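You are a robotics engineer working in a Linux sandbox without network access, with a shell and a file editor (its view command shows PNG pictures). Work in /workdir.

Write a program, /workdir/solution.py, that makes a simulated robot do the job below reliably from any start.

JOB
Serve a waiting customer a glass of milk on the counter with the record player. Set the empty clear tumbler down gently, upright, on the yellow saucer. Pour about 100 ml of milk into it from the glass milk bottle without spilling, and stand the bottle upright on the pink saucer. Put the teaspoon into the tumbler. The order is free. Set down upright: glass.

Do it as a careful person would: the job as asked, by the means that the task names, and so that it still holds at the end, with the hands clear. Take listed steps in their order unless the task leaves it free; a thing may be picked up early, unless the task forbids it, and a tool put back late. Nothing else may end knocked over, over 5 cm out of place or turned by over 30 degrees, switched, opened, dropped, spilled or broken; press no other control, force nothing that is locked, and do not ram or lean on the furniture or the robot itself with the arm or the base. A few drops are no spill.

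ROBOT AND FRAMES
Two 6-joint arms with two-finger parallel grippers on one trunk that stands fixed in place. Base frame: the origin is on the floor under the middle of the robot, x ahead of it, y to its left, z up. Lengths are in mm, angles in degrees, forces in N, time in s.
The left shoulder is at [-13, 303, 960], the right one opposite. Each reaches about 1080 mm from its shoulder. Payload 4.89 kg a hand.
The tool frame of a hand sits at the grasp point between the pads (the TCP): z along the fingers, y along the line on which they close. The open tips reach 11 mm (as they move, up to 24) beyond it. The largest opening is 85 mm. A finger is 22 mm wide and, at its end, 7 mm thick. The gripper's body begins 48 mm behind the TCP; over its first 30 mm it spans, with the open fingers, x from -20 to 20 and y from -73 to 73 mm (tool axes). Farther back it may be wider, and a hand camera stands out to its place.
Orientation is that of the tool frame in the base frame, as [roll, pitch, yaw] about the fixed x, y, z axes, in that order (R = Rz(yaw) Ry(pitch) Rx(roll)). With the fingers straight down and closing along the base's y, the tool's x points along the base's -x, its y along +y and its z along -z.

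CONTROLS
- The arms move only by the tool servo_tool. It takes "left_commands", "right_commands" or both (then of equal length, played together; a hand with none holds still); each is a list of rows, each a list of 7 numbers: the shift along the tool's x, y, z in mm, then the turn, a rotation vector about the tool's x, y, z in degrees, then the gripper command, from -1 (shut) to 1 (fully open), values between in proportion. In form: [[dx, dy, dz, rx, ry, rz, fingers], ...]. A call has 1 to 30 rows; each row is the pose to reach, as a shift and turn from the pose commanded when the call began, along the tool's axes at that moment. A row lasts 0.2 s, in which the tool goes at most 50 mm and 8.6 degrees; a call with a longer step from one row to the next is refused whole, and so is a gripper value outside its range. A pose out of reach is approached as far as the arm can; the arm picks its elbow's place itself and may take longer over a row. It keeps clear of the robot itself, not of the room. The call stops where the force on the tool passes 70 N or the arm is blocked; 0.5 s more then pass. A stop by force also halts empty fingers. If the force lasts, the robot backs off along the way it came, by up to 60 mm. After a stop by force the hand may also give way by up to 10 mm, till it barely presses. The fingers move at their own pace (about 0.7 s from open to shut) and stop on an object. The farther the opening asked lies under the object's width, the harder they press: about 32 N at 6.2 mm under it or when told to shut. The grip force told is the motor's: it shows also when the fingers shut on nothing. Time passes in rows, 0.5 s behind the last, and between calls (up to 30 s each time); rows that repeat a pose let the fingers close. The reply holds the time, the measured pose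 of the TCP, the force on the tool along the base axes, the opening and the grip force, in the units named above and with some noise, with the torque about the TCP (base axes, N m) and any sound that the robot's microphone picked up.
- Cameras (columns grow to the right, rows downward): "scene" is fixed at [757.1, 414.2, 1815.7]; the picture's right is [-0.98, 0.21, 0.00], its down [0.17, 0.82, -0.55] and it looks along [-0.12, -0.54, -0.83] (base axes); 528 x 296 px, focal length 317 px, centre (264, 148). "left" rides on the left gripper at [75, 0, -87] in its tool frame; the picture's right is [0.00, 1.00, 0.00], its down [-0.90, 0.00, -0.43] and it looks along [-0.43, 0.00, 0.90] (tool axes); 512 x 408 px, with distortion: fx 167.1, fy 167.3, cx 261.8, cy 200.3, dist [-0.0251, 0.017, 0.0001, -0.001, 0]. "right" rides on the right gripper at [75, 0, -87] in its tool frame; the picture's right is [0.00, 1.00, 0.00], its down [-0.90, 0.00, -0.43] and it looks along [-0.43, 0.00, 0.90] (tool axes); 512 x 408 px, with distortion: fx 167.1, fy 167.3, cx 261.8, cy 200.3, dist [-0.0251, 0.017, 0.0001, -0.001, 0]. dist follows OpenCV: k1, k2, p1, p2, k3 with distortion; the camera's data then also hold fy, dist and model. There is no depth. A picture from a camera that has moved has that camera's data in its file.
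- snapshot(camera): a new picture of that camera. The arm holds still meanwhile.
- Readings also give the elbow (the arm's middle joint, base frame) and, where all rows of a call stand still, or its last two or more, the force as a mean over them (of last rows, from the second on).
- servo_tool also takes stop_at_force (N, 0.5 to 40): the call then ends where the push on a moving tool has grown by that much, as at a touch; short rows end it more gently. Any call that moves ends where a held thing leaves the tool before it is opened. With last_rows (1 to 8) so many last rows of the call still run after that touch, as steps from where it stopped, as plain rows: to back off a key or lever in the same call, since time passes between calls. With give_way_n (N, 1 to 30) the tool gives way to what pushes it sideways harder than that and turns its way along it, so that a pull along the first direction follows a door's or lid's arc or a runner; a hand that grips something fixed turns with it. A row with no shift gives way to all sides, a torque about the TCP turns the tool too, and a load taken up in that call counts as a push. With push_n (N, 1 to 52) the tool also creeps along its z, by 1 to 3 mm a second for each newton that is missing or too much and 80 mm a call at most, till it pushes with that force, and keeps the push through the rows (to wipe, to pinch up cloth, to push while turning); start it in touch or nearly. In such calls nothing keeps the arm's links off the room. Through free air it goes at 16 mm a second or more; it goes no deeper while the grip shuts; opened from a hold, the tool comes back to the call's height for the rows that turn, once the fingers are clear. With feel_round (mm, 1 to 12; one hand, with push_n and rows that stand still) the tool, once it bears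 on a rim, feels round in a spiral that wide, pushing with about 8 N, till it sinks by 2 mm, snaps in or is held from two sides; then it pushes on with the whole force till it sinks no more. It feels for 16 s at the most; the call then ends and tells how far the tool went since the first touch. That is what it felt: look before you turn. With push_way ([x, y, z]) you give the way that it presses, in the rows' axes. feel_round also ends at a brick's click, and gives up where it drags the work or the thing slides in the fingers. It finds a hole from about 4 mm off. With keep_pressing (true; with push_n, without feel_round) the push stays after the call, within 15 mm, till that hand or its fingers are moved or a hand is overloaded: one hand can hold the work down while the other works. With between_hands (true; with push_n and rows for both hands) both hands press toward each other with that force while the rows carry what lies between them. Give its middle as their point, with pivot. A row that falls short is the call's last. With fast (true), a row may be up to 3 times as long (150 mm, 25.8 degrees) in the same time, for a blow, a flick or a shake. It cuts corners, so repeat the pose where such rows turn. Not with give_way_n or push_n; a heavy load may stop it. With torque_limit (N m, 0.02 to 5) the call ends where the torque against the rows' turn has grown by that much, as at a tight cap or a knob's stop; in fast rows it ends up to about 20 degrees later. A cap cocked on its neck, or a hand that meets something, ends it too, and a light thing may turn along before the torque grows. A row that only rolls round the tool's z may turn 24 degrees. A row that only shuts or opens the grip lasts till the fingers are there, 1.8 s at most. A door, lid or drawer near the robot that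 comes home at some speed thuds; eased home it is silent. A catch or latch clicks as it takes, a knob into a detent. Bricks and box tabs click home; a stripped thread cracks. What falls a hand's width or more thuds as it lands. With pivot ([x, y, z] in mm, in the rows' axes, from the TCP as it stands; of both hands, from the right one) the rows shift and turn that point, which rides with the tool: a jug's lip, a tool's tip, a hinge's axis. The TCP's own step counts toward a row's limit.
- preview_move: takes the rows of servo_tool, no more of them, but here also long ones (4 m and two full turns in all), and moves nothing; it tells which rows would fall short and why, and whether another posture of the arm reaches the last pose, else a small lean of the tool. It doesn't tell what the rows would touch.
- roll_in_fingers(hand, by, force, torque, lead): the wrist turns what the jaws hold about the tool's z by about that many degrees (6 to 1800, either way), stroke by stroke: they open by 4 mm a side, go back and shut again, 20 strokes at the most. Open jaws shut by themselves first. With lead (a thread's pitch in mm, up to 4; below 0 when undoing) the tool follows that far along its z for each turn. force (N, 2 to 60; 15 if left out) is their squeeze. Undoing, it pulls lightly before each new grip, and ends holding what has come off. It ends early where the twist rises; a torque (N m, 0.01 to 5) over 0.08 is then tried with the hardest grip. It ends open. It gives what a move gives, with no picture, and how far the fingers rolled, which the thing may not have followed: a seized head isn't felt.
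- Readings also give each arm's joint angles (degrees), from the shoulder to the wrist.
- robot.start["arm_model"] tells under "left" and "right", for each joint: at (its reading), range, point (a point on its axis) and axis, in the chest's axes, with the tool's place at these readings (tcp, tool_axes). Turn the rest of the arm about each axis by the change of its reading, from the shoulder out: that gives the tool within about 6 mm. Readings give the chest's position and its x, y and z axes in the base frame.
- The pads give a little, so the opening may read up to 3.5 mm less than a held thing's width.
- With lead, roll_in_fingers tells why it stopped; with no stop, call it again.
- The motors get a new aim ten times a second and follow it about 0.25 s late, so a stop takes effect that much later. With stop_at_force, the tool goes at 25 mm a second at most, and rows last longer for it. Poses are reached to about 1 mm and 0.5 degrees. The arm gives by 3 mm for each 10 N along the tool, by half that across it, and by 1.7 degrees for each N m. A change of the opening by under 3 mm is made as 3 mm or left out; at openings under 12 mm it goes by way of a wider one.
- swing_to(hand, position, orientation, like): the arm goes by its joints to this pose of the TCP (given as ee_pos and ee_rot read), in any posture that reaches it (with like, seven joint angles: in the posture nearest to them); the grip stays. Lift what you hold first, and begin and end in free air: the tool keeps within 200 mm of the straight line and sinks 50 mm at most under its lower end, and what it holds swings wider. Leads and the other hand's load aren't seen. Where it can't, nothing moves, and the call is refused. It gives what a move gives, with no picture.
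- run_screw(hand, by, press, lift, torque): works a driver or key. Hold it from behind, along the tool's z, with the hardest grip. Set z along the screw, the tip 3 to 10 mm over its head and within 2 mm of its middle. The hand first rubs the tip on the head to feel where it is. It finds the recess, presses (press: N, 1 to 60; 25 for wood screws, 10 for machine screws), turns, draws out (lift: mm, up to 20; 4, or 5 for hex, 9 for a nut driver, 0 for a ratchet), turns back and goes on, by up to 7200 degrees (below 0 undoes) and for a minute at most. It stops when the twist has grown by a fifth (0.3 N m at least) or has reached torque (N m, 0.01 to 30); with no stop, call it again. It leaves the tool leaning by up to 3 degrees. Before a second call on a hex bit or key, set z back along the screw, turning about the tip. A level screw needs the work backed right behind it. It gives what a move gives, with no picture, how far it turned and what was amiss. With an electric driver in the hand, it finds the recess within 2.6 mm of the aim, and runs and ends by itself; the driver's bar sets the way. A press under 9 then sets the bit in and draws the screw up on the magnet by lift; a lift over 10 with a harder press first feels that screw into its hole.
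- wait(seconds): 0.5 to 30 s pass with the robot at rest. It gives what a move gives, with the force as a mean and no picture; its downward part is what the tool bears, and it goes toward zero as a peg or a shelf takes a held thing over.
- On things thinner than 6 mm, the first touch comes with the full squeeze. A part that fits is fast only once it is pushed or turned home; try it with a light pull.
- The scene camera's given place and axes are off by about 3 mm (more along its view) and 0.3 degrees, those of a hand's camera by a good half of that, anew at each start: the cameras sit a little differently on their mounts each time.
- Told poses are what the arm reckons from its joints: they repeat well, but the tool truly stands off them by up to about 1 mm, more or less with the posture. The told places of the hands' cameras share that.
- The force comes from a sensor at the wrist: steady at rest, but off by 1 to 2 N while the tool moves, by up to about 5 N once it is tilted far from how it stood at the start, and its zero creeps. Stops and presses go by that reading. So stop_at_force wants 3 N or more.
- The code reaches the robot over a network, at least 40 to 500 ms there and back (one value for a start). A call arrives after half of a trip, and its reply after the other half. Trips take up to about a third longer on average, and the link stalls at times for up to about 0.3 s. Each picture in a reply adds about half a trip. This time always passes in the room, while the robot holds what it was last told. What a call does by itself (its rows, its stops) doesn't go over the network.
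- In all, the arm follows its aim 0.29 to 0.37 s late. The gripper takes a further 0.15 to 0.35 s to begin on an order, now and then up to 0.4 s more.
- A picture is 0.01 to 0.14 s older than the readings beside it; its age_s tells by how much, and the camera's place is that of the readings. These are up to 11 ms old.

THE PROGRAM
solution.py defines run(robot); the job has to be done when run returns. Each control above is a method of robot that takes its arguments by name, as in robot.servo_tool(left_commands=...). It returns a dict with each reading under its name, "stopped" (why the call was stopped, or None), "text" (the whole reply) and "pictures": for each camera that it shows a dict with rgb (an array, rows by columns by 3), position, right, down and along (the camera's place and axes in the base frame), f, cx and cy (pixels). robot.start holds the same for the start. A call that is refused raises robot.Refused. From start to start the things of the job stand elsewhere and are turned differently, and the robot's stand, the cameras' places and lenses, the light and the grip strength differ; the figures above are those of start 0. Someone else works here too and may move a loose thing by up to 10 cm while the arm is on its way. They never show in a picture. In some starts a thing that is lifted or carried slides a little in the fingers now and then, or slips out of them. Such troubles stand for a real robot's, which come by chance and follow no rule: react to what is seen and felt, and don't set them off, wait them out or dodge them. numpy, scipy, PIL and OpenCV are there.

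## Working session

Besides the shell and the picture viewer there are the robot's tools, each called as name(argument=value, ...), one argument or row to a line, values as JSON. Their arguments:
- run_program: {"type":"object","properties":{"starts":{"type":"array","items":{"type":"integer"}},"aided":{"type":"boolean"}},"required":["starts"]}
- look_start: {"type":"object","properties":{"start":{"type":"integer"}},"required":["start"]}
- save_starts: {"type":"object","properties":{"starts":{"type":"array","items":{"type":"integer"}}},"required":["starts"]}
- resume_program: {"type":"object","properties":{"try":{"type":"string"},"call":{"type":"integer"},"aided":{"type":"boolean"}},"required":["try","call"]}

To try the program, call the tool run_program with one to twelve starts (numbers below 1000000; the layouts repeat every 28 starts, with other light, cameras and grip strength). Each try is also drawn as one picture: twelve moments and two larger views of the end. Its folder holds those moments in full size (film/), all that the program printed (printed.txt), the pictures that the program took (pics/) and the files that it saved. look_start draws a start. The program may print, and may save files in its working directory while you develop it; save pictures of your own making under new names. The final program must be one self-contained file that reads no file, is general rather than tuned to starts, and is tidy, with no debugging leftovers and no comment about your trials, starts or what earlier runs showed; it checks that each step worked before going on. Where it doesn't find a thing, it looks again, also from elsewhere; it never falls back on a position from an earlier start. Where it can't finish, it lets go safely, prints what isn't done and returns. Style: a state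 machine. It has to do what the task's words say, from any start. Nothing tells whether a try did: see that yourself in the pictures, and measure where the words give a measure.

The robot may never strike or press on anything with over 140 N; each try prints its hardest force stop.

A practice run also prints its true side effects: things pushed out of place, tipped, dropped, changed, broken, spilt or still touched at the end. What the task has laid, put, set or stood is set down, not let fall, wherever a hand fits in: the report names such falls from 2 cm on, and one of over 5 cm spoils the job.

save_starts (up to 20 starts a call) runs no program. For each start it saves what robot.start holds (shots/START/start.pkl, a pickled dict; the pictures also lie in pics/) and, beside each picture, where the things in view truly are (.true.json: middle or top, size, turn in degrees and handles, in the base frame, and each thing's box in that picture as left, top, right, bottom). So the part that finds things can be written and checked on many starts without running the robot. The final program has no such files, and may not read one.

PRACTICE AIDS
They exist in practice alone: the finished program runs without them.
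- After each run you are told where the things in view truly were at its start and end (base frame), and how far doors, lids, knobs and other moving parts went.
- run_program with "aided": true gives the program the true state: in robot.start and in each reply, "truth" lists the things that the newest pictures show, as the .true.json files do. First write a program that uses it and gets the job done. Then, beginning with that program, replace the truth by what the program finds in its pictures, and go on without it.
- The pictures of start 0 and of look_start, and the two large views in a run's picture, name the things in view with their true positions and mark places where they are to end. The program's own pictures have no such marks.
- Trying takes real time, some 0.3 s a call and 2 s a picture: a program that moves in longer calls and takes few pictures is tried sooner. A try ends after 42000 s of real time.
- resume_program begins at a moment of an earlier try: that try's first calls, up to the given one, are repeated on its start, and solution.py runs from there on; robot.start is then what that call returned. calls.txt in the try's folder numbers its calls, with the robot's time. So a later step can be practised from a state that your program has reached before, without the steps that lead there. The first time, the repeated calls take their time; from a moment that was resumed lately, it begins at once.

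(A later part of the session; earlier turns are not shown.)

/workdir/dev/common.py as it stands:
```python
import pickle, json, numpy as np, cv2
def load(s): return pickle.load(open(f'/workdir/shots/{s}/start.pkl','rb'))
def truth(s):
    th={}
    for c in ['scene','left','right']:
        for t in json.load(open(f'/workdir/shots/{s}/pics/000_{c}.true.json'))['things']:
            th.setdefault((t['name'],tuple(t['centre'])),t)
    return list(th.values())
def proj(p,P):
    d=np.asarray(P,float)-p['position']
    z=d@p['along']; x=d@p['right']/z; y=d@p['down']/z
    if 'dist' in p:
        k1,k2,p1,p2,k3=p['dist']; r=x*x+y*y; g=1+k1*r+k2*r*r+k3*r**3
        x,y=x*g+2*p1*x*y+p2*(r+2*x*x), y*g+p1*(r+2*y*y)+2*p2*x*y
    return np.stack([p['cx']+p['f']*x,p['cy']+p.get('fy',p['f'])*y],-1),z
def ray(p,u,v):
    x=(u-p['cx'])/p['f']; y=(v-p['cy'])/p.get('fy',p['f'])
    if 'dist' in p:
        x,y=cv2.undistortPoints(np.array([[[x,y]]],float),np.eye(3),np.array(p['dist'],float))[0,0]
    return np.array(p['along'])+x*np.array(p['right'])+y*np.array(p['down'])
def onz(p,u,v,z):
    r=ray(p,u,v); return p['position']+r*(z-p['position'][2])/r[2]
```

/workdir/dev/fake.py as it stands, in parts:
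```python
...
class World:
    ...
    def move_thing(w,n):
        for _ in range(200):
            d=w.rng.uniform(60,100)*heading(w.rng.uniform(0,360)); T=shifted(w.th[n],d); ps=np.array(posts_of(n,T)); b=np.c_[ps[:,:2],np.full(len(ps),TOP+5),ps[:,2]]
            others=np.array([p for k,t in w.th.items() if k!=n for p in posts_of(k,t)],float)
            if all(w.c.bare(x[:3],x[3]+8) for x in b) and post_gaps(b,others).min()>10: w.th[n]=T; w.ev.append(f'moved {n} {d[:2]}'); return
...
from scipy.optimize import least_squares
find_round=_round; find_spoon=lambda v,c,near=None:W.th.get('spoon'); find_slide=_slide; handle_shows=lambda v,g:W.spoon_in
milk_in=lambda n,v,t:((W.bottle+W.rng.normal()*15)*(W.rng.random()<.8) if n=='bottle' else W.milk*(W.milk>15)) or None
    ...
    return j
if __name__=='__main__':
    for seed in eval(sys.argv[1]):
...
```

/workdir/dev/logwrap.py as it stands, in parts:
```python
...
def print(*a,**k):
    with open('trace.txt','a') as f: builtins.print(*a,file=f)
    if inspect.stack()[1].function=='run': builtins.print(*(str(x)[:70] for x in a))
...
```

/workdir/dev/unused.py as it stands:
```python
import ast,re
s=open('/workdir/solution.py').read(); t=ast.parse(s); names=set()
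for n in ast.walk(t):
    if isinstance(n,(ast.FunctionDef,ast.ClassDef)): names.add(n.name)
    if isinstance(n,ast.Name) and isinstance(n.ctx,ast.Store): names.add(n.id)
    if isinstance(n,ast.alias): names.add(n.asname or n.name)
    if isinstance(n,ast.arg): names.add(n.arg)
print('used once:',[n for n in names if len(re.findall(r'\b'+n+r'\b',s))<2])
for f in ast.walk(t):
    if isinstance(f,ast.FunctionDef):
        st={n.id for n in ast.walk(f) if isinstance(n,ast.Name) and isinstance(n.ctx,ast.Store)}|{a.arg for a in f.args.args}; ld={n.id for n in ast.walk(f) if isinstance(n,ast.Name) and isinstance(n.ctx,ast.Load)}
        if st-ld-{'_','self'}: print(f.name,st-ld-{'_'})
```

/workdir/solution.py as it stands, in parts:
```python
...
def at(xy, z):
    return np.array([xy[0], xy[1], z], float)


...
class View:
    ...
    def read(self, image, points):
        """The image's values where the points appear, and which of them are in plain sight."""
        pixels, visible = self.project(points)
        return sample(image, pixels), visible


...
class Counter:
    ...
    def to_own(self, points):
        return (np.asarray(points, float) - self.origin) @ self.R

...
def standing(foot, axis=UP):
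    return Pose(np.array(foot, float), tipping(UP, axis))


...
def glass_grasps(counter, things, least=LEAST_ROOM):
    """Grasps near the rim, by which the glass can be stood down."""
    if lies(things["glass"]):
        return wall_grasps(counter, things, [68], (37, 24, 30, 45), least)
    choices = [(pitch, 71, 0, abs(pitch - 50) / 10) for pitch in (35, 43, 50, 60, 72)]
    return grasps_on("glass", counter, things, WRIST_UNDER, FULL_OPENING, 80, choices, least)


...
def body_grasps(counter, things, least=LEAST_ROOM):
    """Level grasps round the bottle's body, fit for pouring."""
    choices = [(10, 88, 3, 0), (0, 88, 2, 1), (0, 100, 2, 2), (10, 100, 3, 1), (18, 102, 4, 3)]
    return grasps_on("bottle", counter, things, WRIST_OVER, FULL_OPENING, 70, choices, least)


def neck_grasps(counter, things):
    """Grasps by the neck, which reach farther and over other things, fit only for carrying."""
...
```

```bash
cd /workdir; cut -c1-200 runs/022_start61/trace.txt | tail -9; cd dev; cat src/*.py > ../solution.py; python unused.py; awk 'length>115' ../solution.py; cp -r src src_bak_0103e
export OMP_NUM_THREADS=1 OPENBLAS_NUM_THREADS=1
(timeout 500 python fake.py "[2]" "range(0,28)" > o0.txt 2>&1 &); timeout 500 python fake.py "[3]" "range(0,28)" > o1.txt 2>&1; sleep 20; cat o0.txt o1.txt | grep -c " OK "; cat o0.txt o1.txt | grep "FAIL\|float64\|UNREACH" | cut -c1-420
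```

```text
    score glass 2.54  
[21 16 229s]   counter [559.8  71.1   0. ] 0.0 yellow saucer [ 723. -170.  900.] | pink saucer [656. 119. 900.] | bottle [656. 120. 907.] | glass [ 724. -166.  905.] | spoon [ 724. -166.  975.]
[21 16 229s] CHECK_SPOON
    score spoon in glass 0.16  REJECTED
    score spoon in glass 0.08  REJECTED
    score spoon in glass 0.19  REJECTED
check_spoon: the spoon isn't seen in the glass
[30 22 253s] RECOVER
Not done: the teaspoon isn't in the tumbler
used once: []
0
0 2 FAIL t223 p52 cpu4 ml 99 18.9 | glass / body / pour 23/1 hid 0.00 / pour: the bottle has slid in the fingers / body / pour 23/1 hid 0.00 / spoon / Traceback (most recent call last):
1 2 FAIL t186 p47 cpu2 ml 100 18.5 | glass / body / pour 16/1 hid 0.04 / spoon / Traceback (most recent call last):
2 2 FAIL t179 p81 cpu10 ml 0 19.7 | glass / body / take_bottle: there is no room to grasp the bottle / neck / take_bottle: there is no room to grasp the bottle / neck / take_bottle: there is no room to grasp the bottle / neck / take_bottle: there is no room to grasp the bottle / neck / take_bottle: there is no room to grasp the bottle / neck / take_bottle: there is no room to grasp the bottle / neck / take_bottle: th
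3 2 FAIL t219 p57 cpu3 ml 101 4.6 | glass / body / pour: the bottle has slid in the fingers / body / pour 19/1 hid 0.00 / spoon / Traceback (most recent call last):
4 2 FAIL t162 p41 cpu2 ml 100 19.5 | glass / body / pour 13/1 hid 0.00 / spoon / Traceback (most recent call last):
5 2 FAIL t171 p46 cpu2 ml 100 19.9 | glass / body / pour 16/1 hid 0.00 / spoon / Traceback (most recent call last):
6 2 FAIL t161 p44 cpu2 ml 100 19.8 | glass / body / pour 24/1 hid 0.00 / spoon / Traceback (most recent call last):
7 2 FAIL t162 p46 cpu2 ml 100 17.8 | glass / body / pour 14/1 hid 0.08 / spoon / Traceback (most recent call last):
8 2 FAIL t189 p51 cpu4 ml 100 13.9 | glass / neck / body / pour 7/1 hid 0.04 / spoon / Traceback (most recent call last):
9 2 FAIL t242 p61 cpu4 ml 100 (np.float64(-28.5), "['grip', 'line_up', 'set_opening']") | glass / body / pour: the bottle has slid in the fingers / neck / body / pour 12/-1 hid 0.00 / spoon / Traceback (most recent call last):
10 2 FAIL t164 p46 cpu2 ml 100 17.7 | glass / body / pour 19/1 hid 0.00 / spoon / Traceback (most recent call last):
11 2 FAIL t263 p91 cpu3 ml 100 19.7 | glass / body / pour 26/1 hid 0.00 / pour 26/1 hid 0.00 / pour 26/1 hid 0.00 / spoon / Traceback (most recent call last):
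12 2 FAIL t162 p45 cpu2 ml 100 (np.float64(-22.3), "['grip', 'line_up', 'set_opening']") | glass / body / pour 11/1 hid 0.04 / spoon / Traceback (most recent call last):
13 2 FAIL t158 p42 cpu2 ml 100 (np.float64(2.9), "['carry_over', 'travel', 'move']") | glass / body / pour 16/1 hid 0.00 / spoon / Traceback (most recent call last):
14 2 FAIL t325 p107 cpu4 ml 100 18.3 | neck / glass / body / pour 22/1 hid 0.00 / pour 22/1 hid 0.00 / pour 22/1 hid 0.00 / pour 22/1 hid 0.00 / spoon / Traceback (most recent call last):
15 2 FAIL t160 p44 cpu2 ml 100 19.6 | glass / body / pour 20/1 hid 0.00 / spoon / Traceback (most recent call last):
16 2 FAIL t210 p52 cpu3 ml 100 (np.float64(0.7), "['face_glass', 'travel', 'move']") | glass / body / pour: the bottle has slid in the fingers / body / pour 12/1 hid 0.04 / spoon / Traceback (most recent call last):
17 2 FAIL t163 p43 cpu2 ml 100 11.3 | glass / body / pour 18/1 hid 0.04 / spoon / Traceback (most recent call last):
18 2 FAIL t198 p55 cpu3 ml 100 7.4 | glass / neck / body / pour 12/1 hid 0.04 / spoon / Traceback (most recent call last):
19 2 FAIL t166 p43 cpu2 ml 99 20.6 | glass / body / pour 19/1 hid 0.04 / spoon / Traceback (most recent call last):
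20 2 FAIL t263 p86 cpu3 ml 100 (np.float64(-12.9), "['grip', 'line_up', 'set_opening']") | glass / body / pour -7/1 hid 0.08 / pour -12/1 hid 0.04 / pour -7/1 hid 0.08 / spoon / Traceback (most recent call last):
21 2 FAIL t168 p46 cpu2 ml 100 16.6 | glass / body / pour 9/1 hid 0.04 / spoon / Traceback (most recent call last):
22 2 FAIL t159 p45 cpu2 ml 100 18.6 | glass / body / pour 1/-1 hid 0.00 / spoon / Traceback (most recent call last):
23 2 FAIL t166 p46 cpu2 ml 100 15.8 | glass / body / pour 25/1 hid 0.00 / spoon / Traceback (most recent call last):
24 2 FAIL t161 p45 cpu2 ml 100 (np.float64(-2.6), "['grip', 'line_up', 'set_opening']") | glass / body / pour 19/1 hid 0.00 / spoon / Traceback (most recent call last):
25 2 FAIL t322 p98 cpu4 ml 100 (np.float64(-7.6), "['carry_over', 'travel', 'move']") | glass / body / pour 21/1 hid 0.00 / pour 21/1 hid 0.00 / pour 21/1 hid 0.00 / pour: the bottle has slid in the fingers / body / pour 21/1 hid 0.00 / spoon / Traceback (most recent call last):
26 2 FAIL t158 p43 cpu2 ml 100 16.4 | glass / body / pour 15/1 hid 0.08 / spoon / Traceback (most recent call last):
27 2 FAIL t173 p46 cpu2 ml 100 (np.float64(-2.1), "['carry_over', 'travel', 'move']") | glass / body / pour 22/1 hid 0.00 / spoon / Traceback (most recent call last):
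0 3 FAIL t165 p47 cpu3 ml 100 6.6 | glass / body / pour 23/1 hid 0.00 / spoon / Traceback (most recent call last):
1 3 FAIL t169 p44 cpu2 ml 100 16.3 | glass / body / pour 2/1 hid 0.00 / spoon / Traceback (most recent call last):
2 3 FAIL t163 p42 cpu2 ml 100 18.9 | glass / body / pour 17/1 hid 0.00 / spoon / Traceback (most recent call last):
3 3 FAIL t204 p55 cpu3 ml 100 (np.float64(-0.8), "['carry_over', 'travel', 'move']") | glass / take_glass: the glass has slid in the fingers / glass / body / pour 13/1 hid 0.04 / spoon / Traceback (most recent call last):
4 3 FAIL t214 p51 cpu3 ml 100 5.9 | glass / body / pour: the bottle has slid in the fingers / body / pour 13/1 hid 0.00 / spoon / Traceback (most recent call last):
5 3 FAIL t170 p43 cpu3 ml 100 19.3 | glass / body / pour 10/-1 hid 0.00 / spoon / Traceback (most recent call last):
6 3 FAIL t162 p45 cpu2 ml 100 19.0 | glass / body / pour 22/1 hid 0.00 / spoon / Traceback (most recent call last):
7 3 FAIL t158 p42 cpu1 ml 100 21.0 | glass / body / pour 14/1 hid 0.04 / spoon / Traceback (most recent call last):
8 3 FAIL t188 p49 cpu3 ml 100 5.8 | glass / neck / body / pour 12/1 hid 0.04 / spoon / Traceback (most recent call last):
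9 3 FAIL t172 p44 cpu3 ml 98 19.0 | glass / body / pour 12/-1 hid 0.00 / spoon / Traceback (most recent call last):
10 3 FAIL t158 p40 cpu2 ml 101 18.9 | glass / body / pour 19/1 hid 0.00 / spoon / Traceback (most recent call last):
11 3 FAIL t167 p44 cpu3 ml 100 19.3 | glass / body / pour 26/1 hid 0.00 / spoon / Traceback (most recent call last):
12 3 FAIL t208 p52 cpu2 ml 100 10.1 | glass / body / pour: the bottle has slid in the fingers / body / pour 11/1 hid 0.00 / spoon / Traceback (most recent call last):
13 3 FAIL t210 p54 cpu3 ml 100 14.6 | glass / body / pour: the bottle has slid in the fingers / body / pour 16/1 hid 0.00 / spoon / Traceback (most recent call last):
14 3 FAIL t185 p50 cpu3 ml 100 19.6 | neck / glass / body / pour 22/1 hid 0.00 / spoon / Traceback (most recent call last):
15 3 FAIL t157 p41 cpu2 ml 100 9.2 | glass / body / pour 25/1 hid 0.00 / spoon / Traceback (most recent call last):
16 3 FAIL t163 p43 cpu2 ml 100 19.1 | glass / body / pour 12/1 hid 0.04 / spoon / Traceback (most recent call last):
17 3 FAIL t165 p44 cpu2 ml 100 11.3 | glass / body / pour 18/1 hid 0.04 / spoon / Traceback (most recent call last):
18 3 FAIL t260 p85 cpu3 ml 100 19.4 | glass / body / pour 15/1 hid 0.00 / pour 15/1 hid 0.00 / pour 15/1 hid 0.00 / spoon / Traceback (most recent call last):
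19 3 FAIL t216 p55 cpu3 ml 100 (np.float64(0.7), "['face_glass', 'travel', 'move']") | glass / body / pour: the bottle has slid in the fingers / body / pour 19/1 hid 0.00 / spoon / Traceback (most recent call last):
20 3 FAIL t216 p53 cpu3 ml 100 8.0 | glass / body / pour: the bottle has slid in the fingers / body / pour -12/1 hid 0.04 / spoon / Traceback (most recent call last):
21 3 FAIL t215 p58 cpu2 ml 100 14.2 | glass / body / pour: the bottle has slid in the fingers / body / pour 9/1 hid 0.08 / spoon / Traceback (most recent call last):
22 3 FAIL t162 p45 cpu2 ml 100 20.8 | glass / body / pour 0/-1 hid 0.00 / spoon / Traceback (most recent call last):
23 3 FAIL t266 p91 cpu3 ml 100 19.1 | glass / body / pour 25/1 hid 0.00 / pour 25/1 hid 0.00 / pour 25/1 hid 0.00 / spoon / Traceback (most recent call last):
24 3 FAIL t159 p41 cpu2 ml 100 20.4 | glass / body / pour 19/1 hid 0.00 / spoon / Traceback (most recent call last):
25 3 FAIL t161 p44 cpu2 ml 101 18.9 | glass / body / pour 21/1 hid 0.00 / spoon / Traceback (most recent call last):
26 3 FAIL t160 p46 cpu2 ml 100 16.4 | glass / body / pour 18/1 hid 0.00 / spoon / Traceback (most recent call last):
27 3 FAIL t165 p46 cpu2 ml 100 (np.float64(-3.8), "['carry_over', 'travel', 'move']") | glass / body / pour 21/1 hid 0.00 / spoon / Traceback (most recent call last):
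```

```bash
cd /workdir/dev; grep -h "Error" o0.txt o1.txt | sort | uniq -c
sed -i 's/handle_shows=lambda v,g:W.spoon_in/handle_shows=lambda v,g,share=1:W.spoon_in/' fake.py
export OMP_NUM_THREADS=1 OPENBLAS_NUM_THREADS=1
timeout 500 python fake.py "[2]" "range(0,28)" > o0.txt 2>&1 & timeout 500 python fake.py "[3]" "range(0,28)" > o1.txt 2>&1; wait; cat o0.txt o1.txt | grep -c " OK "; cat o0.txt o1.txt | grep "FAIL\|UNREACH" | sed 's/\(.\{100\}\).*\(.\{200\}\)$/\1 ... \2/'
```

```text
     55 TypeError: <lambda>() got an unexpected keyword argument 'share'
55
2 2 FAIL t179 p81 cpu10 ml 0 19.7 | glass / body / take_bottle: there is no room to grasp the bottle ... e / neck / take_bottle: there is no room to grasp the bottle / Not done: only 0 ml of milk are poured; the bottle isn't on the pink saucer; the teaspoon isn't in the tumbler | moved bottle [62.9 59.1]
```

```bash
cd /workdir/dev; cat src/*.py > ../solution.py; cp ../solution.py final_023.py; python -c "import ast;ast.parse(open('../solution.py').read())"; grep -c "" ../solution.py
cat > t_mv.py <<'EOF'
import sys; sys.argv=['x']
exec(open('fake.py').read().replace("if __name__=='__main__':","if 0:"))
from collections import Counter as C
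res=C()
for s in range(28):
    for k in range(12):
        for n in('bottle','glass'):
            w=World(s,k+10); w.move_thing(n); t=dict(w.th); c=w.c
            g=bool(glass_grasps(c,t)); b=g or bool(neck_grasps(c,t))
            if g: t['glass']=standing(at(t['yellow saucer'].p,905)); ok=bool(body_grasps(c,t,11) or neck_grasps(c,t)); why='bottle'
            elif b: t['bottle']=standing(at(t['pink saucer'].p,907)); ok=bool(glass_grasps(c,t)); why='glass'
            else: ok=False; why='both'
            res[n,ok]+=1
            if not ok: print(s,'moved',n,'stuck',why,'glass',c.to_own(w.th['glass'].p)[:2],'bottle',c.to_own(w.th['bottle'].p)[:2],'origin',c.origin[:2],flush=True)
print(res)
EOF
OMP_NUM_THREADS=1 OPENBLAS_NUM_THREADS=1 nohup python t_mv.py > o_mv.txt 2>&1 &
```

```text
1940
```

run_program(
  starts=[68,69,70,71,72,73,74,75,76,77,78,79],
)

```text
start 68: the program ran to its end; ended at 367 s after 183 calls; force stops 0; side effects: none; picture: runs/023_start68/film.png
truly, at the start (base frame, mm): glass middle [777.0, -278.0, 945.0], turned 68.0 degrees; saucer middle [806.0, -128.0, 907.0], turned -91.0 degrees; milk bottle middle [1020.0, -202.0, 987.0], turned -57.0 degrees; saucer middle [668.0, -76.0, 907.0], turned -90.0 degrees; teaspoon middle [670.0, -350.0, 907.0], turned -73.0 degrees; record player power switch middle [773.0, -415.0, 975.0], turned to -0.0 degrees (shut 0.0, open 50.0)
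truly, at the end (base frame, mm): glass middle [805.0, -131.0, 950.0], turned 78.0 degrees; saucer middle [806.0, -128.0, 907.0], turned -91.0 degrees; milk bottle middle [668.0, -76.0, 994.0], turned -57.0 degrees; saucer middle [668.0, -76.0, 907.0], turned -90.0 degrees; teaspoon middle [827.0, -120.0, 980.0], turned -154.0 degrees; wine tap middle [935.0, 20.0, 1242.0], turned to 0.0 degrees (shut 0.0, open 55.0)
truly, parts that move: record player power switch turns from 0 (shut) to 50 (open) degrees: -0 at the start, -0 to -0 on the way, -0 at the end; record platter turns from 0 (shut) to 360 (open) degrees: -0 at the start, -0 to -0 on the way, -0 at the end; record speed dial turns from 0 (shut) to 90 (open) degrees: 0 at the start, 0 to 0 on the way, 0 at the end; wine tap turns from 0 (shut) to 55 (open) degrees: 0 at the start, 0 to 0 on the way, 0 at the end; ribbon print button slides from 0 (shut) to 3 (open) mm: -0 at the start, -0 to -0 on the way, -0 at the end; wrapping fifth column first drawer slides from 0 (shut) to 408 (open) mm: 0 at the start, 0 to 0 on the way, 0 at the end; tone arm turns from 0 (shut) to 41 (open) degrees: 0 at the start, 0 to 0 on the way, 0 at the end
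take_spoon: a move was stopped: stopped in row 5 (right hand): the held thing left the tool; the commanded pose is now the measured one
place_spoon: a move was stopped: stopped in row 6 (right hand): the held thing left the tool; the commanded pose is now the measured one
Served, with 98 ml of milk.

start 69: the program ran to its end; ended at 221 s after 118 calls; force stops 0; side effects: none; picture: runs/023_start69/film.png
truly, at the start (base frame, mm): glass middle [683.0, -265.0, 945.0], turned 101.0 degrees; saucer middle [733.0, -80.0, 907.0], turned -105.0 degrees; milk bottle middle [932.0, -245.0, 987.0], turned 119.0 degrees; saucer middle [699.0, 176.0, 907.0], turned 5.0 degrees; teaspoon middle [581.0, -117.0, 907.0], turned -84.0 degrees; wine tap middle [885.0, 70.0, 1242.0], turned to 0.0 degrees (shut 0.0, open 55.0)
truly, at the end (base frame, mm): glass middle [733.0, -81.0, 950.0], turned 114.0 degrees; saucer middle [733.0, -80.0, 907.0], turned -104.0 degrees; milk bottle middle [698.0, 176.0, 994.0], turned 151.0 degrees; saucer middle [699.0, 176.0, 907.0], turned 5.0 degrees; teaspoon middle [746.0, -78.0, 972.0], turned -167.0 degrees; wine tap middle [885.0, 70.0, 1242.0], turned to 0.0 degrees (shut 0.0, open 55.0)
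truly, parts that move: wine tap turns from 0 (shut) to 55 (open) degrees: 0 at the start, 0 to 0 on the way, 0 at the end; record player power switch turns from 0 (shut) to 50 (open) degrees: -0 at the start, -0 to -0 on the way, -0 at the end; record platter turns from 0 (shut) to 360 (open) degrees: -0 at the start, -0 to -0 on the way, -0 at the end; record speed dial turns from 0 (shut) to 90 (open) degrees: 0 at the start, 0 to 0 on the way, 0 at the end; ribbon print button slides from 0 (shut) to 3 (open) mm: -0 at the start, -0 to -0 on the way, -0 at the end; wrapping fifth column first drawer slides from 0 (shut) to 408 (open) mm: 0 at the start, 0 to 0 on the way, 0 at the end; ribbon printer power switch turns from 0 (shut) to 50 (open) degrees: -0 at the start, -0 to -0 on the way, -0 at the end; tag pad button slides from 0 (shut) to 3 (open) mm: -0 at the start, -0 to -0 on the way, -0 at the end
Served, with 101 ml of milk.

start 70: the program ran to its end; ended at 254 s after 136 calls; force stops 0; side effects: none; picture: runs/023_start70/film.png
truly, at the start (base frame, mm): glass middle [935.0, -111.0, 945.0], turned 88.0 degrees; saucer middle [640.0, -49.0, 907.0], turned -29.0 degrees; milk bottle middle [828.0, -79.0, 987.0], turned 171.0 degrees; saucer middle [630.0, 145.0, 907.0], turned 26.0 degrees; teaspoon middle [681.0, -266.0, 907.0], turned 168.0 degrees; record player power switch middle [723.0, -365.0, 975.0], turned to -0.0 degrees (shut 0.0, open 50.0)
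truly, at the end (base frame, mm): glass middle [641.0, -48.0, 950.0], turned 101.0 degrees; saucer middle [640.0, -49.0, 907.0], turned -29.0 degrees; milk bottle middle [630.0, 145.0, 994.0], turned -171.0 degrees; saucer middle [630.0, 145.0, 907.0], turned 27.0 degrees; teaspoon middle [650.0, -36.0, 973.0], turned -150.0 degrees; wine tap middle [885.0, 70.0, 1242.0], turned to 0.0 degrees (shut 0.0, open 55.0); record player power switch middle [723.0, -365.0, 975.0], turned to -0.0 degrees (shut 0.0, open 50.0)
truly, parts that move: record player power switch turns from 0 (shut) to 50 (open) degrees: -0 at the start, -0 to -0 on the way, -0 at the end; record platter turns from 0 (shut) to 360 (open) degrees: -0 at the start, -0 to -0 on the way, -0 at the end; record speed dial turns from 0 (shut) to 90 (open) degrees: 0 at the start, 0 to 0 on the way, 0 at the end; wine tap turns from 0 (shut) to 55 (open) degrees: 0 at the start, 0 to 0 on the way, 0 at the end; ribbon print button slides from 0 (shut) to 3 (open) mm: -0 at the start, -0 to -0 on the way, -0 at the end; ribbon printer power switch turns from 0 (shut) to 50 (open) degrees: -0 at the start, -0 to -0 on the way, -0 at the end; tag pad button slides from 0 (shut) to 3 (open) mm: -0 at the start, -0 to -0 on the way, -0 at the end; wrapping fifth column first drawer slides from 0 (shut) to 408 (open) mm: 0 at the start, 0 to 0 on the way, 0 at the end
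Served, with 98 ml of milk.

start 71: the program ran to its end; ended at 258 s after 141 calls; force stops 0; side effects: none; picture: runs/023_start71/film.png
truly, at the start (base frame, mm): glass middle [829.0, -266.0, 945.0], turned 166.0 degrees; saucer middle [633.0, -13.0, 907.0], turned 174.0 degrees; milk bottle middle [810.0, -119.0, 987.0], turned -15.0 degrees; saucer middle [637.0, 152.0, 907.0], turned -39.0 degrees; teaspoon middle [686.0, -226.0, 907.0], turned -104.0 degrees
truly, at the end (base frame, mm): glass middle [634.0, -11.0, 950.0], turned -170.0 degrees; saucer middle [633.0, -13.0, 907.0], turned 174.0 degrees; milk bottle middle [637.0, 152.0, 994.0], turned 7.0 degrees; saucer middle [637.0, 152.0, 907.0], turned -39.0 degrees; teaspoon middle [647.0, -7.0, 972.0], turned -158.0 degrees; wine tap middle [885.0, 70.0, 1242.0], turned to 0.0 degrees (shut 0.0, open 55.0)
truly, parts that move: record player power switch turns from 0 (shut) to 50 (open) degrees: -0 at the start, -0 to -0 on the way, -0 at the end; record platter turns from 0 (shut) to 360 (open) degrees: -0 at the start, -0 to -0 on the way, -0 at the end; record speed dial turns from 0 (shut) to 90 (open) degrees: 0 at the start, 0 to 0 on the way, 0 at the end; wine tap turns from 0 (shut) to 55 (open) degrees: 0 at the start, 0 to 0 on the way, 0 at the end; ribbon print button slides from 0 (shut) to 3 (open) mm: -0 at the start, -0 to -0 on the way, -0 at the end; wrapping fifth column first drawer slides from 0 (shut) to 408 (open) mm: 0 at the start, 0 to 0 on the way, 0 at the end; ribbon printer power switch turns from 0 (shut) to 50 (open) degrees: -0 at the start, -0 to -0 on the way, -0 at the end; tag pad button slides from 0 (shut) to 3 (open) mm: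 -0 at the start, -0 to -0 on the way, -0 at the end
take_spoon: the spoon isn't in the hand
Served, with 105 ml of milk.

start 72: the program ran to its end; ended at 246 s after 116 calls; force stops 0; side effects: none; picture: runs/023_start72/film.png
truly, at the start (base frame, mm): glass middle [938.0, -303.0, 945.0], turned -85.0 degrees; saucer middle [718.0, -148.0, 907.0], turned -91.0 degrees; milk bottle middle [1049.0, -312.0, 987.0], turned -168.0 degrees; saucer middle [637.0, 83.0, 907.0], turned 127.0 degrees; teaspoon middle [596.0, -246.0, 907.0], turned 111.0 degrees
truly, at the end (base frame, mm): glass middle [718.0, -149.0, 950.0], turned -70.0 degrees; saucer middle [718.0, -148.0, 907.0], turned -91.0 degrees; milk bottle middle [637.0, 83.0, 994.0], turned -133.0 degrees; saucer middle [637.0, 83.0, 907.0], turned 127.0 degrees; teaspoon middle [731.0, -147.0, 972.0], turned -168.0 degrees; wine tap middle [885.0, 20.0, 1242.0], turned to 0.0 degrees (shut 0.0, open 55.0)
truly, parts that move: record player power switch turns from 0 (shut) to 50 (open) degrees: -0 at the start, -0 to -0 on the way, -0 at the end; record platter turns from 0 (shut) to 360 (open) degrees: -0 at the start, -0 to -0 on the way, -0 at the end; record speed dial turns from 0 (shut) to 90 (open) degrees: 0 at the start, 0 to 0 on the way, 0 at the end; wine tap turns from 0 (shut) to 55 (open) degrees: 0 at the start, 0 to 0 on the way, 0 at the end; ribbon print button slides from 0 (shut) to 3 (open) mm: -0 at the start, -0 to -0 on the way, -0 at the end; wrapping fifth column first drawer slides from 0 (shut) to 408 (open) mm: 0 at the start, 0 to 0 on the way, 0 at the end; ribbon printer power switch turns from 0 (shut) to 50 (open) degrees: -0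 at the start, -0 to -0 on the way, -0 at the end; tag pad button slides from 0 (shut) to 3 (open) mm: -0 at the start, -0 to -0 on the way, -0 at the end
Served, with 96 ml of milk.

start 73: the program ran to its end; ended at 593 s after 264 calls; force stops 0; side effects: none; picture: runs/023_start73/film.png
truly, at the start (base frame, mm): glass middle [836.0, -192.0, 945.0], turned 14.0 degrees; saucer middle [670.0, -95.0, 907.0], turned 89.0 degrees; milk bottle middle [991.0, -20.0, 987.0], turned -24.0 degrees; saucer middle [653.0, 109.0, 907.0], turned -33.0 degrees; teaspoon middle [615.0, -437.0, 907.0], turned 118.0 degrees; record player power switch middle [723.0, -365.0, 975.0], turned to -0.0 degrees (shut 0.0, open 50.0); wine tap middle [885.0, 70.0, 1242.0], turned to 0.0 degrees (shut 0.0, open 55.0)
truly, at the end (base frame, mm): glass middle [670.0, -97.0, 950.0], turned 23.0 degrees; saucer middle [670.0, -95.0, 907.0], turned 89.0 degrees; milk bottle middle [653.0, 109.0, 994.0], turned -42.0 degrees; saucer middle [653.0, 109.0, 907.0], turned -33.0 degrees; teaspoon middle [743.0, -305.0, 908.0], turned 17.0 degrees; wine tap middle [885.0, 70.0, 1242.0], turned to 0.0 degrees (shut 0.0, open 55.0)
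truly, parts that move: record player power switch turns from 0 (shut) to 50 (open) degrees: -0 at the start, -0 to -0 on the way, -0 at the end; wine tap turns from 0 (shut) to 55 (open) degrees: 0 at the start, 0 to 0 on the way, 0 at the end; record platter turns from 0 (shut) to 360 (open) degrees: -0 at the start, -0 to -0 on the way, -0 at the end; record speed dial turns from 0 (shut) to 90 (open) degrees: 0 at the start, 0 to 0 on the way, 0 at the end; ribbon print button slides from 0 (shut) to 3 (open) mm: -0 at the start, -0 to -0 on the way, -0 at the end; wrapping fifth column first drawer slides from 0 (shut) to 408 (open) mm: 0 at the start, 0 to 0 on the way, 0 at the end; ribbon printer power switch turns from 0 (shut) to 50 (open) degrees: -0 at the start, -0 to -0 on the way, -0 at the end; tag pad button slides from 0 (shut) to 3 (open) mm: -0 at the start, -0 to -0 on the way, -0 at the end
take_spoon: a move was stopped: stopped in row 5 (right hand): the held thing left the tool; the commanded pose is now the measured one
take_spoon: a move was stopped: stopped in row 11 (right hand): the held thing left the tool; the commanded pose is now the measured one
shift_spoon: there is no room to grasp the spoon
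shift_spoon: there is no room to grasp the spoon
shift_spoon: there is no room to grasp the spoon
shift_spoon: there is no room to grasp the spoon
shift_spoon: there is no room to grasp the spoon
shift_spoon: there is no room to grasp the spoon
shift_spoon: there is no room to grasp the spoon
shift_spoon: there is no room to grasp the spoon
shift_spoon: there is no room to grasp the spoon
shift_spoon: there is no room to grasp the spoon
Not done: the teaspoon isn't in the tumbler

start 74: the program ran to its end; ended at 333 s after 178 calls; force stops 0; side effects: none; picture: runs/023_start74/film.png
truly, at the start (base frame, mm): glass middle [1039.0, -231.0, 945.0], turned -174.0 degrees; saucer middle [754.0, -91.0, 907.0], turned 94.0 degrees; milk bottle middle [930.0, -103.0, 987.0], turned -27.0 degrees; saucer middle [647.0, 128.0, 907.0], turned 148.0 degrees; teaspoon middle [835.0, -231.0, 907.0], turned -40.0 degrees; wine tap middle [885.0, 70.0, 1242.0], turned to 0.0 degrees (shut 0.0, open 55.0)
truly, at the end (base frame, mm): glass middle [754.0, -94.0, 950.0], turned -161.0 degrees; saucer middle [754.0, -91.0, 907.0], turned 94.0 degrees; milk bottle middle [648.0, 128.0, 994.0], turned -64.0 degrees; saucer middle [647.0, 128.0, 907.0], turned 148.0 degrees; teaspoon middle [767.0, -91.0, 972.0], turned -165.0 degrees; wine tap middle [885.0, 70.0, 1242.0], turned to 0.0 degrees (shut 0.0, open 55.0); record player power switch middle [723.0, -365.0, 975.0], turned to -0.0 degrees (shut 0.0, open 50.0)
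truly, parts that move: wine tap turns from 0 (shut) to 55 (open) degrees: 0 at the start, 0 to 0 on the way, 0 at the end; record player power switch turns from 0 (shut) to 50 (open) degrees: -0 at the start, -0 to -0 on the way, -0 at the end; record platter turns from 0 (shut) to 360 (open) degrees: -0 at the start, -0 to -0 on the way, -0 at the end; record speed dial turns from 0 (shut) to 90 (open) degrees: 0 at the start, 0 to 0 on the way, 0 at the end; ribbon print button slides from 0 (shut) to 3 (open) mm: -0 at the start, -0 to -0 on the way, -0 at the end; tone arm turns from 0 (shut) to 41 (open) degrees: 0 at the start, 0 to 0 on the way, 0 at the end; wrapping fifth column first drawer slides from 0 (shut) to 408 (open) mm: 0 at the start, 0 to 0 on the way, 0 at the end; ribbon printer power switch turns from 0 (shut) to 50 (open) degrees: -0 at the start, -0 to -0 on the way, -0 at the end
take_glass: the glass has slid in the fingers
pour: a move was stopped: stopped in row 7 (right hand): the held thing left the tool; the commanded pose is now the measured one
Served, with 97 ml of milk.

start 75: the program ran to its end; ended at 258 s after 116 calls; force stops 0; side effects: none; picture: runs/023_start75/film.png
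truly, at the start (base frame, mm): glass middle [887.0, -192.0, 945.0], turned 3.0 degrees; saucer middle [709.0, -48.0, 907.0], turned -101.0 degrees; milk bottle middle [1003.0, -107.0, 987.0], turned -165.0 degrees; saucer middle [720.0, 111.0, 907.0], turned -78.0 degrees; teaspoon middle [736.0, -224.0, 907.0], turned 87.0 degrees; record player power switch middle [773.0, -365.0, 975.0], turned to -0.0 degrees (shut 0.0, open 50.0)
truly, at the end (base frame, mm): glass middle [709.0, -48.0, 950.0], turned 18.0 degrees; saucer middle [709.0, -48.0, 907.0], turned -101.0 degrees; milk bottle middle [720.0, 111.0, 994.0], turned -145.0 degrees; saucer middle [720.0, 111.0, 907.0], turned -78.0 degrees; teaspoon middle [721.0, -44.0, 972.0], turned -161.0 degrees; wine tap middle [935.0, 70.0, 1242.0], turned to 0.0 degrees (shut 0.0, open 55.0)
truly, parts that move: record player power switch turns from 0 (shut) to 50 (open) degrees: -0 at the start, -0 to -0 on the way, -0 at the end; record platter turns from 0 (shut) to 360 (open) degrees: -0 at the start, -0 to -0 on the way, -0 at the end; record speed dial turns from 0 (shut) to 90 (open) degrees: 0 at the start, 0 to 0 on the way, 0 at the end; wine tap turns from 0 (shut) to 55 (open) degrees: 0 at the start, 0 to 0 on the way, 0 at the end; ribbon print button slides from 0 (shut) to 3 (open) mm: -0 at the start, -0 to -0 on the way, -0 at the end; ribbon printer power switch turns from 0 (shut) to 50 (open) degrees: -0 at the start, -0 to -0 on the way, -0 at the end; tag pad button slides from 0 (shut) to 3 (open) mm: -0 at the start, -0 to -0 on the way, -0 at the end; wrapping fifth column first drawer slides from 0 (shut) to 408 (open) mm: 0 at the start, 0 to 0 on the way, 0 at the end
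Served, with 100 ml of milk.

start 76: the program ran to its end; ended at 222 s after 116 calls; force stops 0; side effects: none; picture: runs/023_start76/film.png
truly, at the start (base frame, mm): glass middle [763.0, -671.0, 945.0], turned -144.0 degrees; saucer middle [702.0, -390.0, 907.0], turned 8.0 degrees; milk bottle middle [910.0, -500.0, 987.0], turned 92.0 degrees; saucer middle [810.0, -126.0, 907.0], turned 143.0 degrees; teaspoon middle [539.0, -326.0, 907.0], turned -92.0 degrees; record player power switch middle [466.0, -557.0, 975.0], turned to -0.0 degrees (shut 0.0, open 50.0); record platter middle [474.0, -771.0, 970.0], turned to -0.0 degrees (shut 0.0, open 360.0); record player middle [442.0, -795.0, 942.0], turned -135.0 degrees; silk scarf middle [81.0, -737.0, 1204.0], its own corners [[13.0, -700.0, 1122.0], [113.0, -798.0, 1120.0], [145.0, -777.0, 1057.0], [45.0, -679.0, 1055.0]], 15% lying open; record speed dial middle [232.0, -741.0, 936.0], turned to 0.0 degrees (shut 0.0, open 90.0)
truly, at the end (base frame, mm): glass middle [702.0, -391.0, 950.0], turned -122.0 degrees; saucer middle [702.0, -390.0, 907.0], turned 8.0 degrees; milk bottle middle [811.0, -126.0, 994.0], turned 73.0 degrees; saucer middle [810.0, -126.0, 907.0], turned 143.0 degrees; teaspoon middle [715.0, -396.0, 972.0], turned 161.0 degrees; wine tap middle [888.0, -364.0, 1242.0], turned to 0.0 degrees (shut 0.0, open 55.0)
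truly, parts that move: record player power switch turns from 0 (shut) to 50 (open) degrees: -0 at the start, -0 to -0 on the way, -0 at the end; record platter turns from 0 (shut) to 360 (open) degrees: -0 at the start, -0 to -0 on the way, -0 at the end; record speed dial turns from 0 (shut) to 90 (open) degrees: 0 at the start, 0 to 0 on the way, 0 at the end; wine tap turns from 0 (shut) to 55 (open) degrees: 0 at the start, 0 to 0 on the way, 0 at the end; ribbon print button slides from 0 (shut) to 3 (open) mm: -0 at the start, -0 to -0 on the way, -0 at the end; ribbon printer power switch turns from 0 (shut) to 50 (open) degrees: -0 at the start, -0 to -0 on the way, -0 at the end; wrapping fifth column first drawer slides from 0 (shut) to 408 (open) mm: 0 at the start, 0 to 0 on the way, 0 at the end; tag pad button slides from 0 (shut) to 3 (open) mm: -0 at the start, -0 to -0 on the way, -0 at the end
Served, with 101 ml of milk.

start 77: the program ran to its end; ended at 214 s after 122 calls; force stops 0; side effects: none; picture: runs/023_start77/film.png
truly, at the start (base frame, mm): glass middle [793.0, -338.0, 945.0], turned -178.0 degrees; saucer middle [836.0, -145.0, 907.0], turned -75.0 degrees; milk bottle middle [1084.0, -295.0, 987.0], turned 79.0 degrees; saucer middle [626.0, 124.0, 907.0], turned -102.0 degrees; teaspoon middle [618.0, -188.0, 907.0], turned -56.0 degrees; record player power switch middle [723.0, -415.0, 975.0], turned to -0.0 degrees (shut 0.0, open 50.0); silk scarf middle [578.0, -814.0, 1204.0], its own corners [[504.0, -836.0, 1122.0], [644.0, -835.0, 1120.0], [652.0, -797.0, 1057.0], [512.0, -798.0, 1055.0]], 15% lying open
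truly, at the end (base frame, mm): glass middle [836.0, -148.0, 950.0], turned 130.0 degrees; saucer middle [836.0, -145.0, 907.0], turned -75.0 degrees; milk bottle middle [626.0, 125.0, 994.0], turned 112.0 degrees; saucer middle [626.0, 124.0, 907.0], turned -103.0 degrees; teaspoon middle [849.0, -145.0, 972.0], turned -160.0 degrees; wine tap middle [885.0, 20.0, 1242.0], turned to 0.0 degrees (shut 0.0, open 55.0); record player power switch middle [723.0, -415.0, 975.0], turned to -0.0 degrees (shut 0.0, open 50.0)
truly, parts that move: record player power switch turns from 0 (shut) to 50 (open) degrees: -0 at the start, -0 to -0 on the way, -0 at the end; record platter turns from 0 (shut) to 360 (open) degrees: -0 at the start, -0 to -0 on the way, -0 at the end; record speed dial turns from 0 (shut) to 90 (open) degrees: 0 at the start, 0 to 0 on the way, 0 at the end; wine tap turns from 0 (shut) to 55 (open) degrees: 0 at the start, 0 to 0 on the way, 0 at the end; ribbon print button slides from 0 (shut) to 3 (open) mm: -0 at the start, -0 to -0 on the way, -0 at the end; wrapping fifth column first drawer slides from 0 (shut) to 408 (open) mm: 0 at the start, 0 to 0 on the way, 0 at the end; tone arm turns from 0 (shut) to 41 (open) degrees: 0 at the start, 0 to 0 on the way, 0 at the end; ribbon printer power switch turns from 0 (shut) to 50 (open) degrees: -0 at the start, -0 to -0 on the way, -0 at the end
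Served, with 104 ml of milk.

start 78: the program ran to its end; ended at 353 s after 176 calls; force stops 0; side effects: none; picture: runs/023_start78/film.png
truly, at the start (base frame, mm): glass middle [930.0, -270.0, 945.0], turned 180.0 degrees; saucer middle [775.0, -282.0, 907.0], turned 167.0 degrees; milk bottle middle [721.0, -109.0, 987.0], turned -86.0 degrees; saucer middle [655.0, 74.0, 907.0], turned -26.0 degrees; teaspoon middle [614.0, -405.0, 907.0], turned -66.0 degrees; record player power switch middle [723.0, -415.0, 975.0], turned to -0.0 degrees (shut 0.0, open 50.0)
truly, at the end (base frame, mm): glass middle [775.0, -285.0, 950.0], turned -179.0 degrees; saucer middle [775.0, -282.0, 907.0], turned 167.0 degrees; milk bottle middle [655.0, 74.0, 994.0], turned -73.0 degrees; saucer middle [655.0, 74.0, 907.0], turned -26.0 degrees; teaspoon middle [790.0, -284.0, 971.0], turned -179.0 degrees; record player power switch middle [723.0, -415.0, 975.0], turned to -0.0 degrees (shut 0.0, open 50.0); wine tap middle [885.0, 20.0, 1242.0], turned to 0.0 degrees (shut 0.0, open 55.0); record platter middle [880.0, -560.0, 970.0], turned to -0.0 degrees (shut 0.0, open 360.0)
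truly, parts that move: record player power switch turns from 0 (shut) to 50 (open) degrees: -0 at the start, -0 to -0 on the way, -0 at the end; record platter turns from 0 (shut) to 360 (open) degrees: -0 at the start, -0 to -0 on the way, -0 at the end; record speed dial turns from 0 (shut) to 90 (open) degrees: 0 at the start, 0 to 0 on the way, 0 at the end; wine tap turns from 0 (shut) to 55 (open) degrees: 0 at the start, 0 to 0 on the way, 0 at the end; ribbon print button slides from 0 (shut) to 3 (open) mm: -0 at the start, -0 to -0 on the way, -0 at the end; wrapping fifth column first drawer slides from 0 (shut) to 408 (open) mm: 0 at the start, 0 to 0 on the way, 0 at the end; ribbon printer power switch turns from 0 (shut) to 50 (open) degrees: -0 at the start, -0 to -0 on the way, -0 at the end; tag pad button slides from 0 (shut) to 3 (open) mm: -0 at the start, -0 to -0 on the way, -0 at the end
place_spoon: a move was stopped: stopped in row 8 (right hand): the held thing left the tool; the commanded pose is now the measured one
Served, with 101 ml of milk.

start 79: the program ran to its end; ended at 222 s after 118 calls; force stops 0; side effects: none; picture: runs/023_start79/film.png
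truly, at the start (base frame, mm): glass middle [793.0, -165.0, 945.0], turned 77.0 degrees; saucer middle [613.0, -28.0, 907.0], turned -84.0 degrees; milk bottle middle [968.0, -37.0, 987.0], turned -175.0 degrees; saucer middle [644.0, 147.0, 907.0], turned -111.0 degrees; teaspoon middle [619.0, -239.0, 907.0], turned -69.0 degrees; record player power switch middle [723.0, -315.0, 975.0], turned to -0.0 degrees (shut 0.0, open 50.0)
truly, at the end (base frame, mm): glass middle [614.0, -29.0, 950.0], turned 93.0 degrees; saucer middle [613.0, -28.0, 907.0], turned -83.0 degrees; milk bottle middle [644.0, 147.0, 994.0], turned -151.0 degrees; saucer middle [644.0, 147.0, 907.0], turned -111.0 degrees; teaspoon middle [626.0, -23.0, 972.0], turned -157.0 degrees; wine tap middle [885.0, 120.0, 1242.0], turned to 0.0 degrees (shut 0.0, open 55.0)
truly, parts that move: record player power switch turns from 0 (shut) to 50 (open) degrees: -0 at the start, -0 to -0 on the way, -0 at the end; record platter turns from 0 (shut) to 360 (open) degrees: -0 at the start, -0 to -0 on the way, -0 at the end; record speed dial turns from 0 (shut) to 90 (open) degrees: 0 at the start, 0 to 0 on the way, 0 at the end; wine tap turns from 0 (shut) to 55 (open) degrees: 0 at the start, 0 to 0 on the way, 0 at the end; ribbon print button slides from 0 (shut) to 3 (open) mm: -0 at the start, -0 to -0 on the way, -0 at the end; wrapping fifth column first drawer slides from 0 (shut) to 408 (open) mm: 0 at the start, 0 to 0 on the way, 0 at the end; ribbon printer power switch turns from 0 (shut) to 50 (open) degrees: -0 at the start, -0 to -0 on the way, -0 at the end
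Served, with 98 ml of milk.
```

```bash
cd /workdir/dev; export OMP_NUM_THREADS=1 OPENBLAS_NUM_THREADS=1; cmp ../solution.py final_023.py && echo same
python measure.py 023 68,805,-131 69,733,-81 70,641,-48 71,634,-11 72,718,-149 73,670,-97 74,754,-94 75,709,-48 76,702,-391 77,836,-148 78,775,-285 79,614,-29; tail -45 o_mv.txt
```

```text
same
68 [(101, 0.47), (106, 0.51)]
69 [(100, 0.46), (106, 0.54)]
70 [(94, 0.53), (101, 0.39)]
71 [(100, 0.55), (106, 0.5)]
72 [(94, 0.52), (102, 0.52)]
73 [(None, 0.0), (107, 0.49)]
74 [(95, 0.51), (100, 0.47)]
75 [(98, 0.47), (105, 0.49)]
76 [(96, 0.44), (103, 0.52)]
77 [(101, 0.5), (109, 0.48)]
78 [(98, 0.51), (103, 0.52)]
79 [(99, 0.49), (103, 0.53)]
2 moved bottle stuck bottle glass [ 286. -212.] bottle [ 489.7 -148.5] origin [610.  70.]
2 moved bottle stuck bottle glass [ 286. -212.] bottle [ 481.5 -106.9] origin [610.  70.]
4 moved bottle stuck bottle glass [ 273. -207.] bottle [ 537.1 -178.3] origin [610.  70.]
4 moved bottle stuck bottle glass [ 273. -207.] bottle [ 512.2 -119.2] origin [610.  70.]
4 moved bottle stuck bottle glass [ 273. -207.] bottle [ 522.2 -194.8] origin [610.  70.]
4 moved bottle stuck bottle glass [ 273. -207.] bottle [ 537.5 -171.3] origin [610.  70.]
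8 moved bottle stuck bottle glass [ 206. -325.] bottle [508.    5.5] origin [560.  70.]
8 moved bottle stuck bottle glass [ 206. -325.] bottle [495.4  13.3] origin [560.  70.]
8 moved bottle stuck bottle glass [ 206. -325.] bottle [541.2 -83. ] origin [560.  70.]
8 moved bottle stuck bottle glass [ 206. -325.] bottle [532.8 -34.6] origin [560.  70.]
8 moved bottle stuck bottle glass [ 206. -325.] bottle [528.9   2.1] origin [560.  70.]
8 moved bottle stuck bottle glass [ 206. -325.] bottle [506.8  -6.7] origin [560.  70.]
8 moved bottle stuck bottle glass [ 206. -325.] bottle [534.5 -96.3] origin [560.  70.]
8 moved bottle stuck bottle glass [ 206. -325.] bottle [523.6  11.7] origin [560.  70.]
17 moved bottle stuck bottle glass [ 276. -262.] bottle [507.3 -54.9] origin [560.  70.]
17 moved bottle stuck bottle glass [ 276. -262.] bottle [527.2 -89.3] origin [560.  70.]
27 moved bottle stuck bottle glass [ 267. -253.] bottle [ 504.1 -174.9] origin [610.  70.]
Counter({('glass', True): 336, ('bottle', True): 319, ('bottle', False): 17})
```

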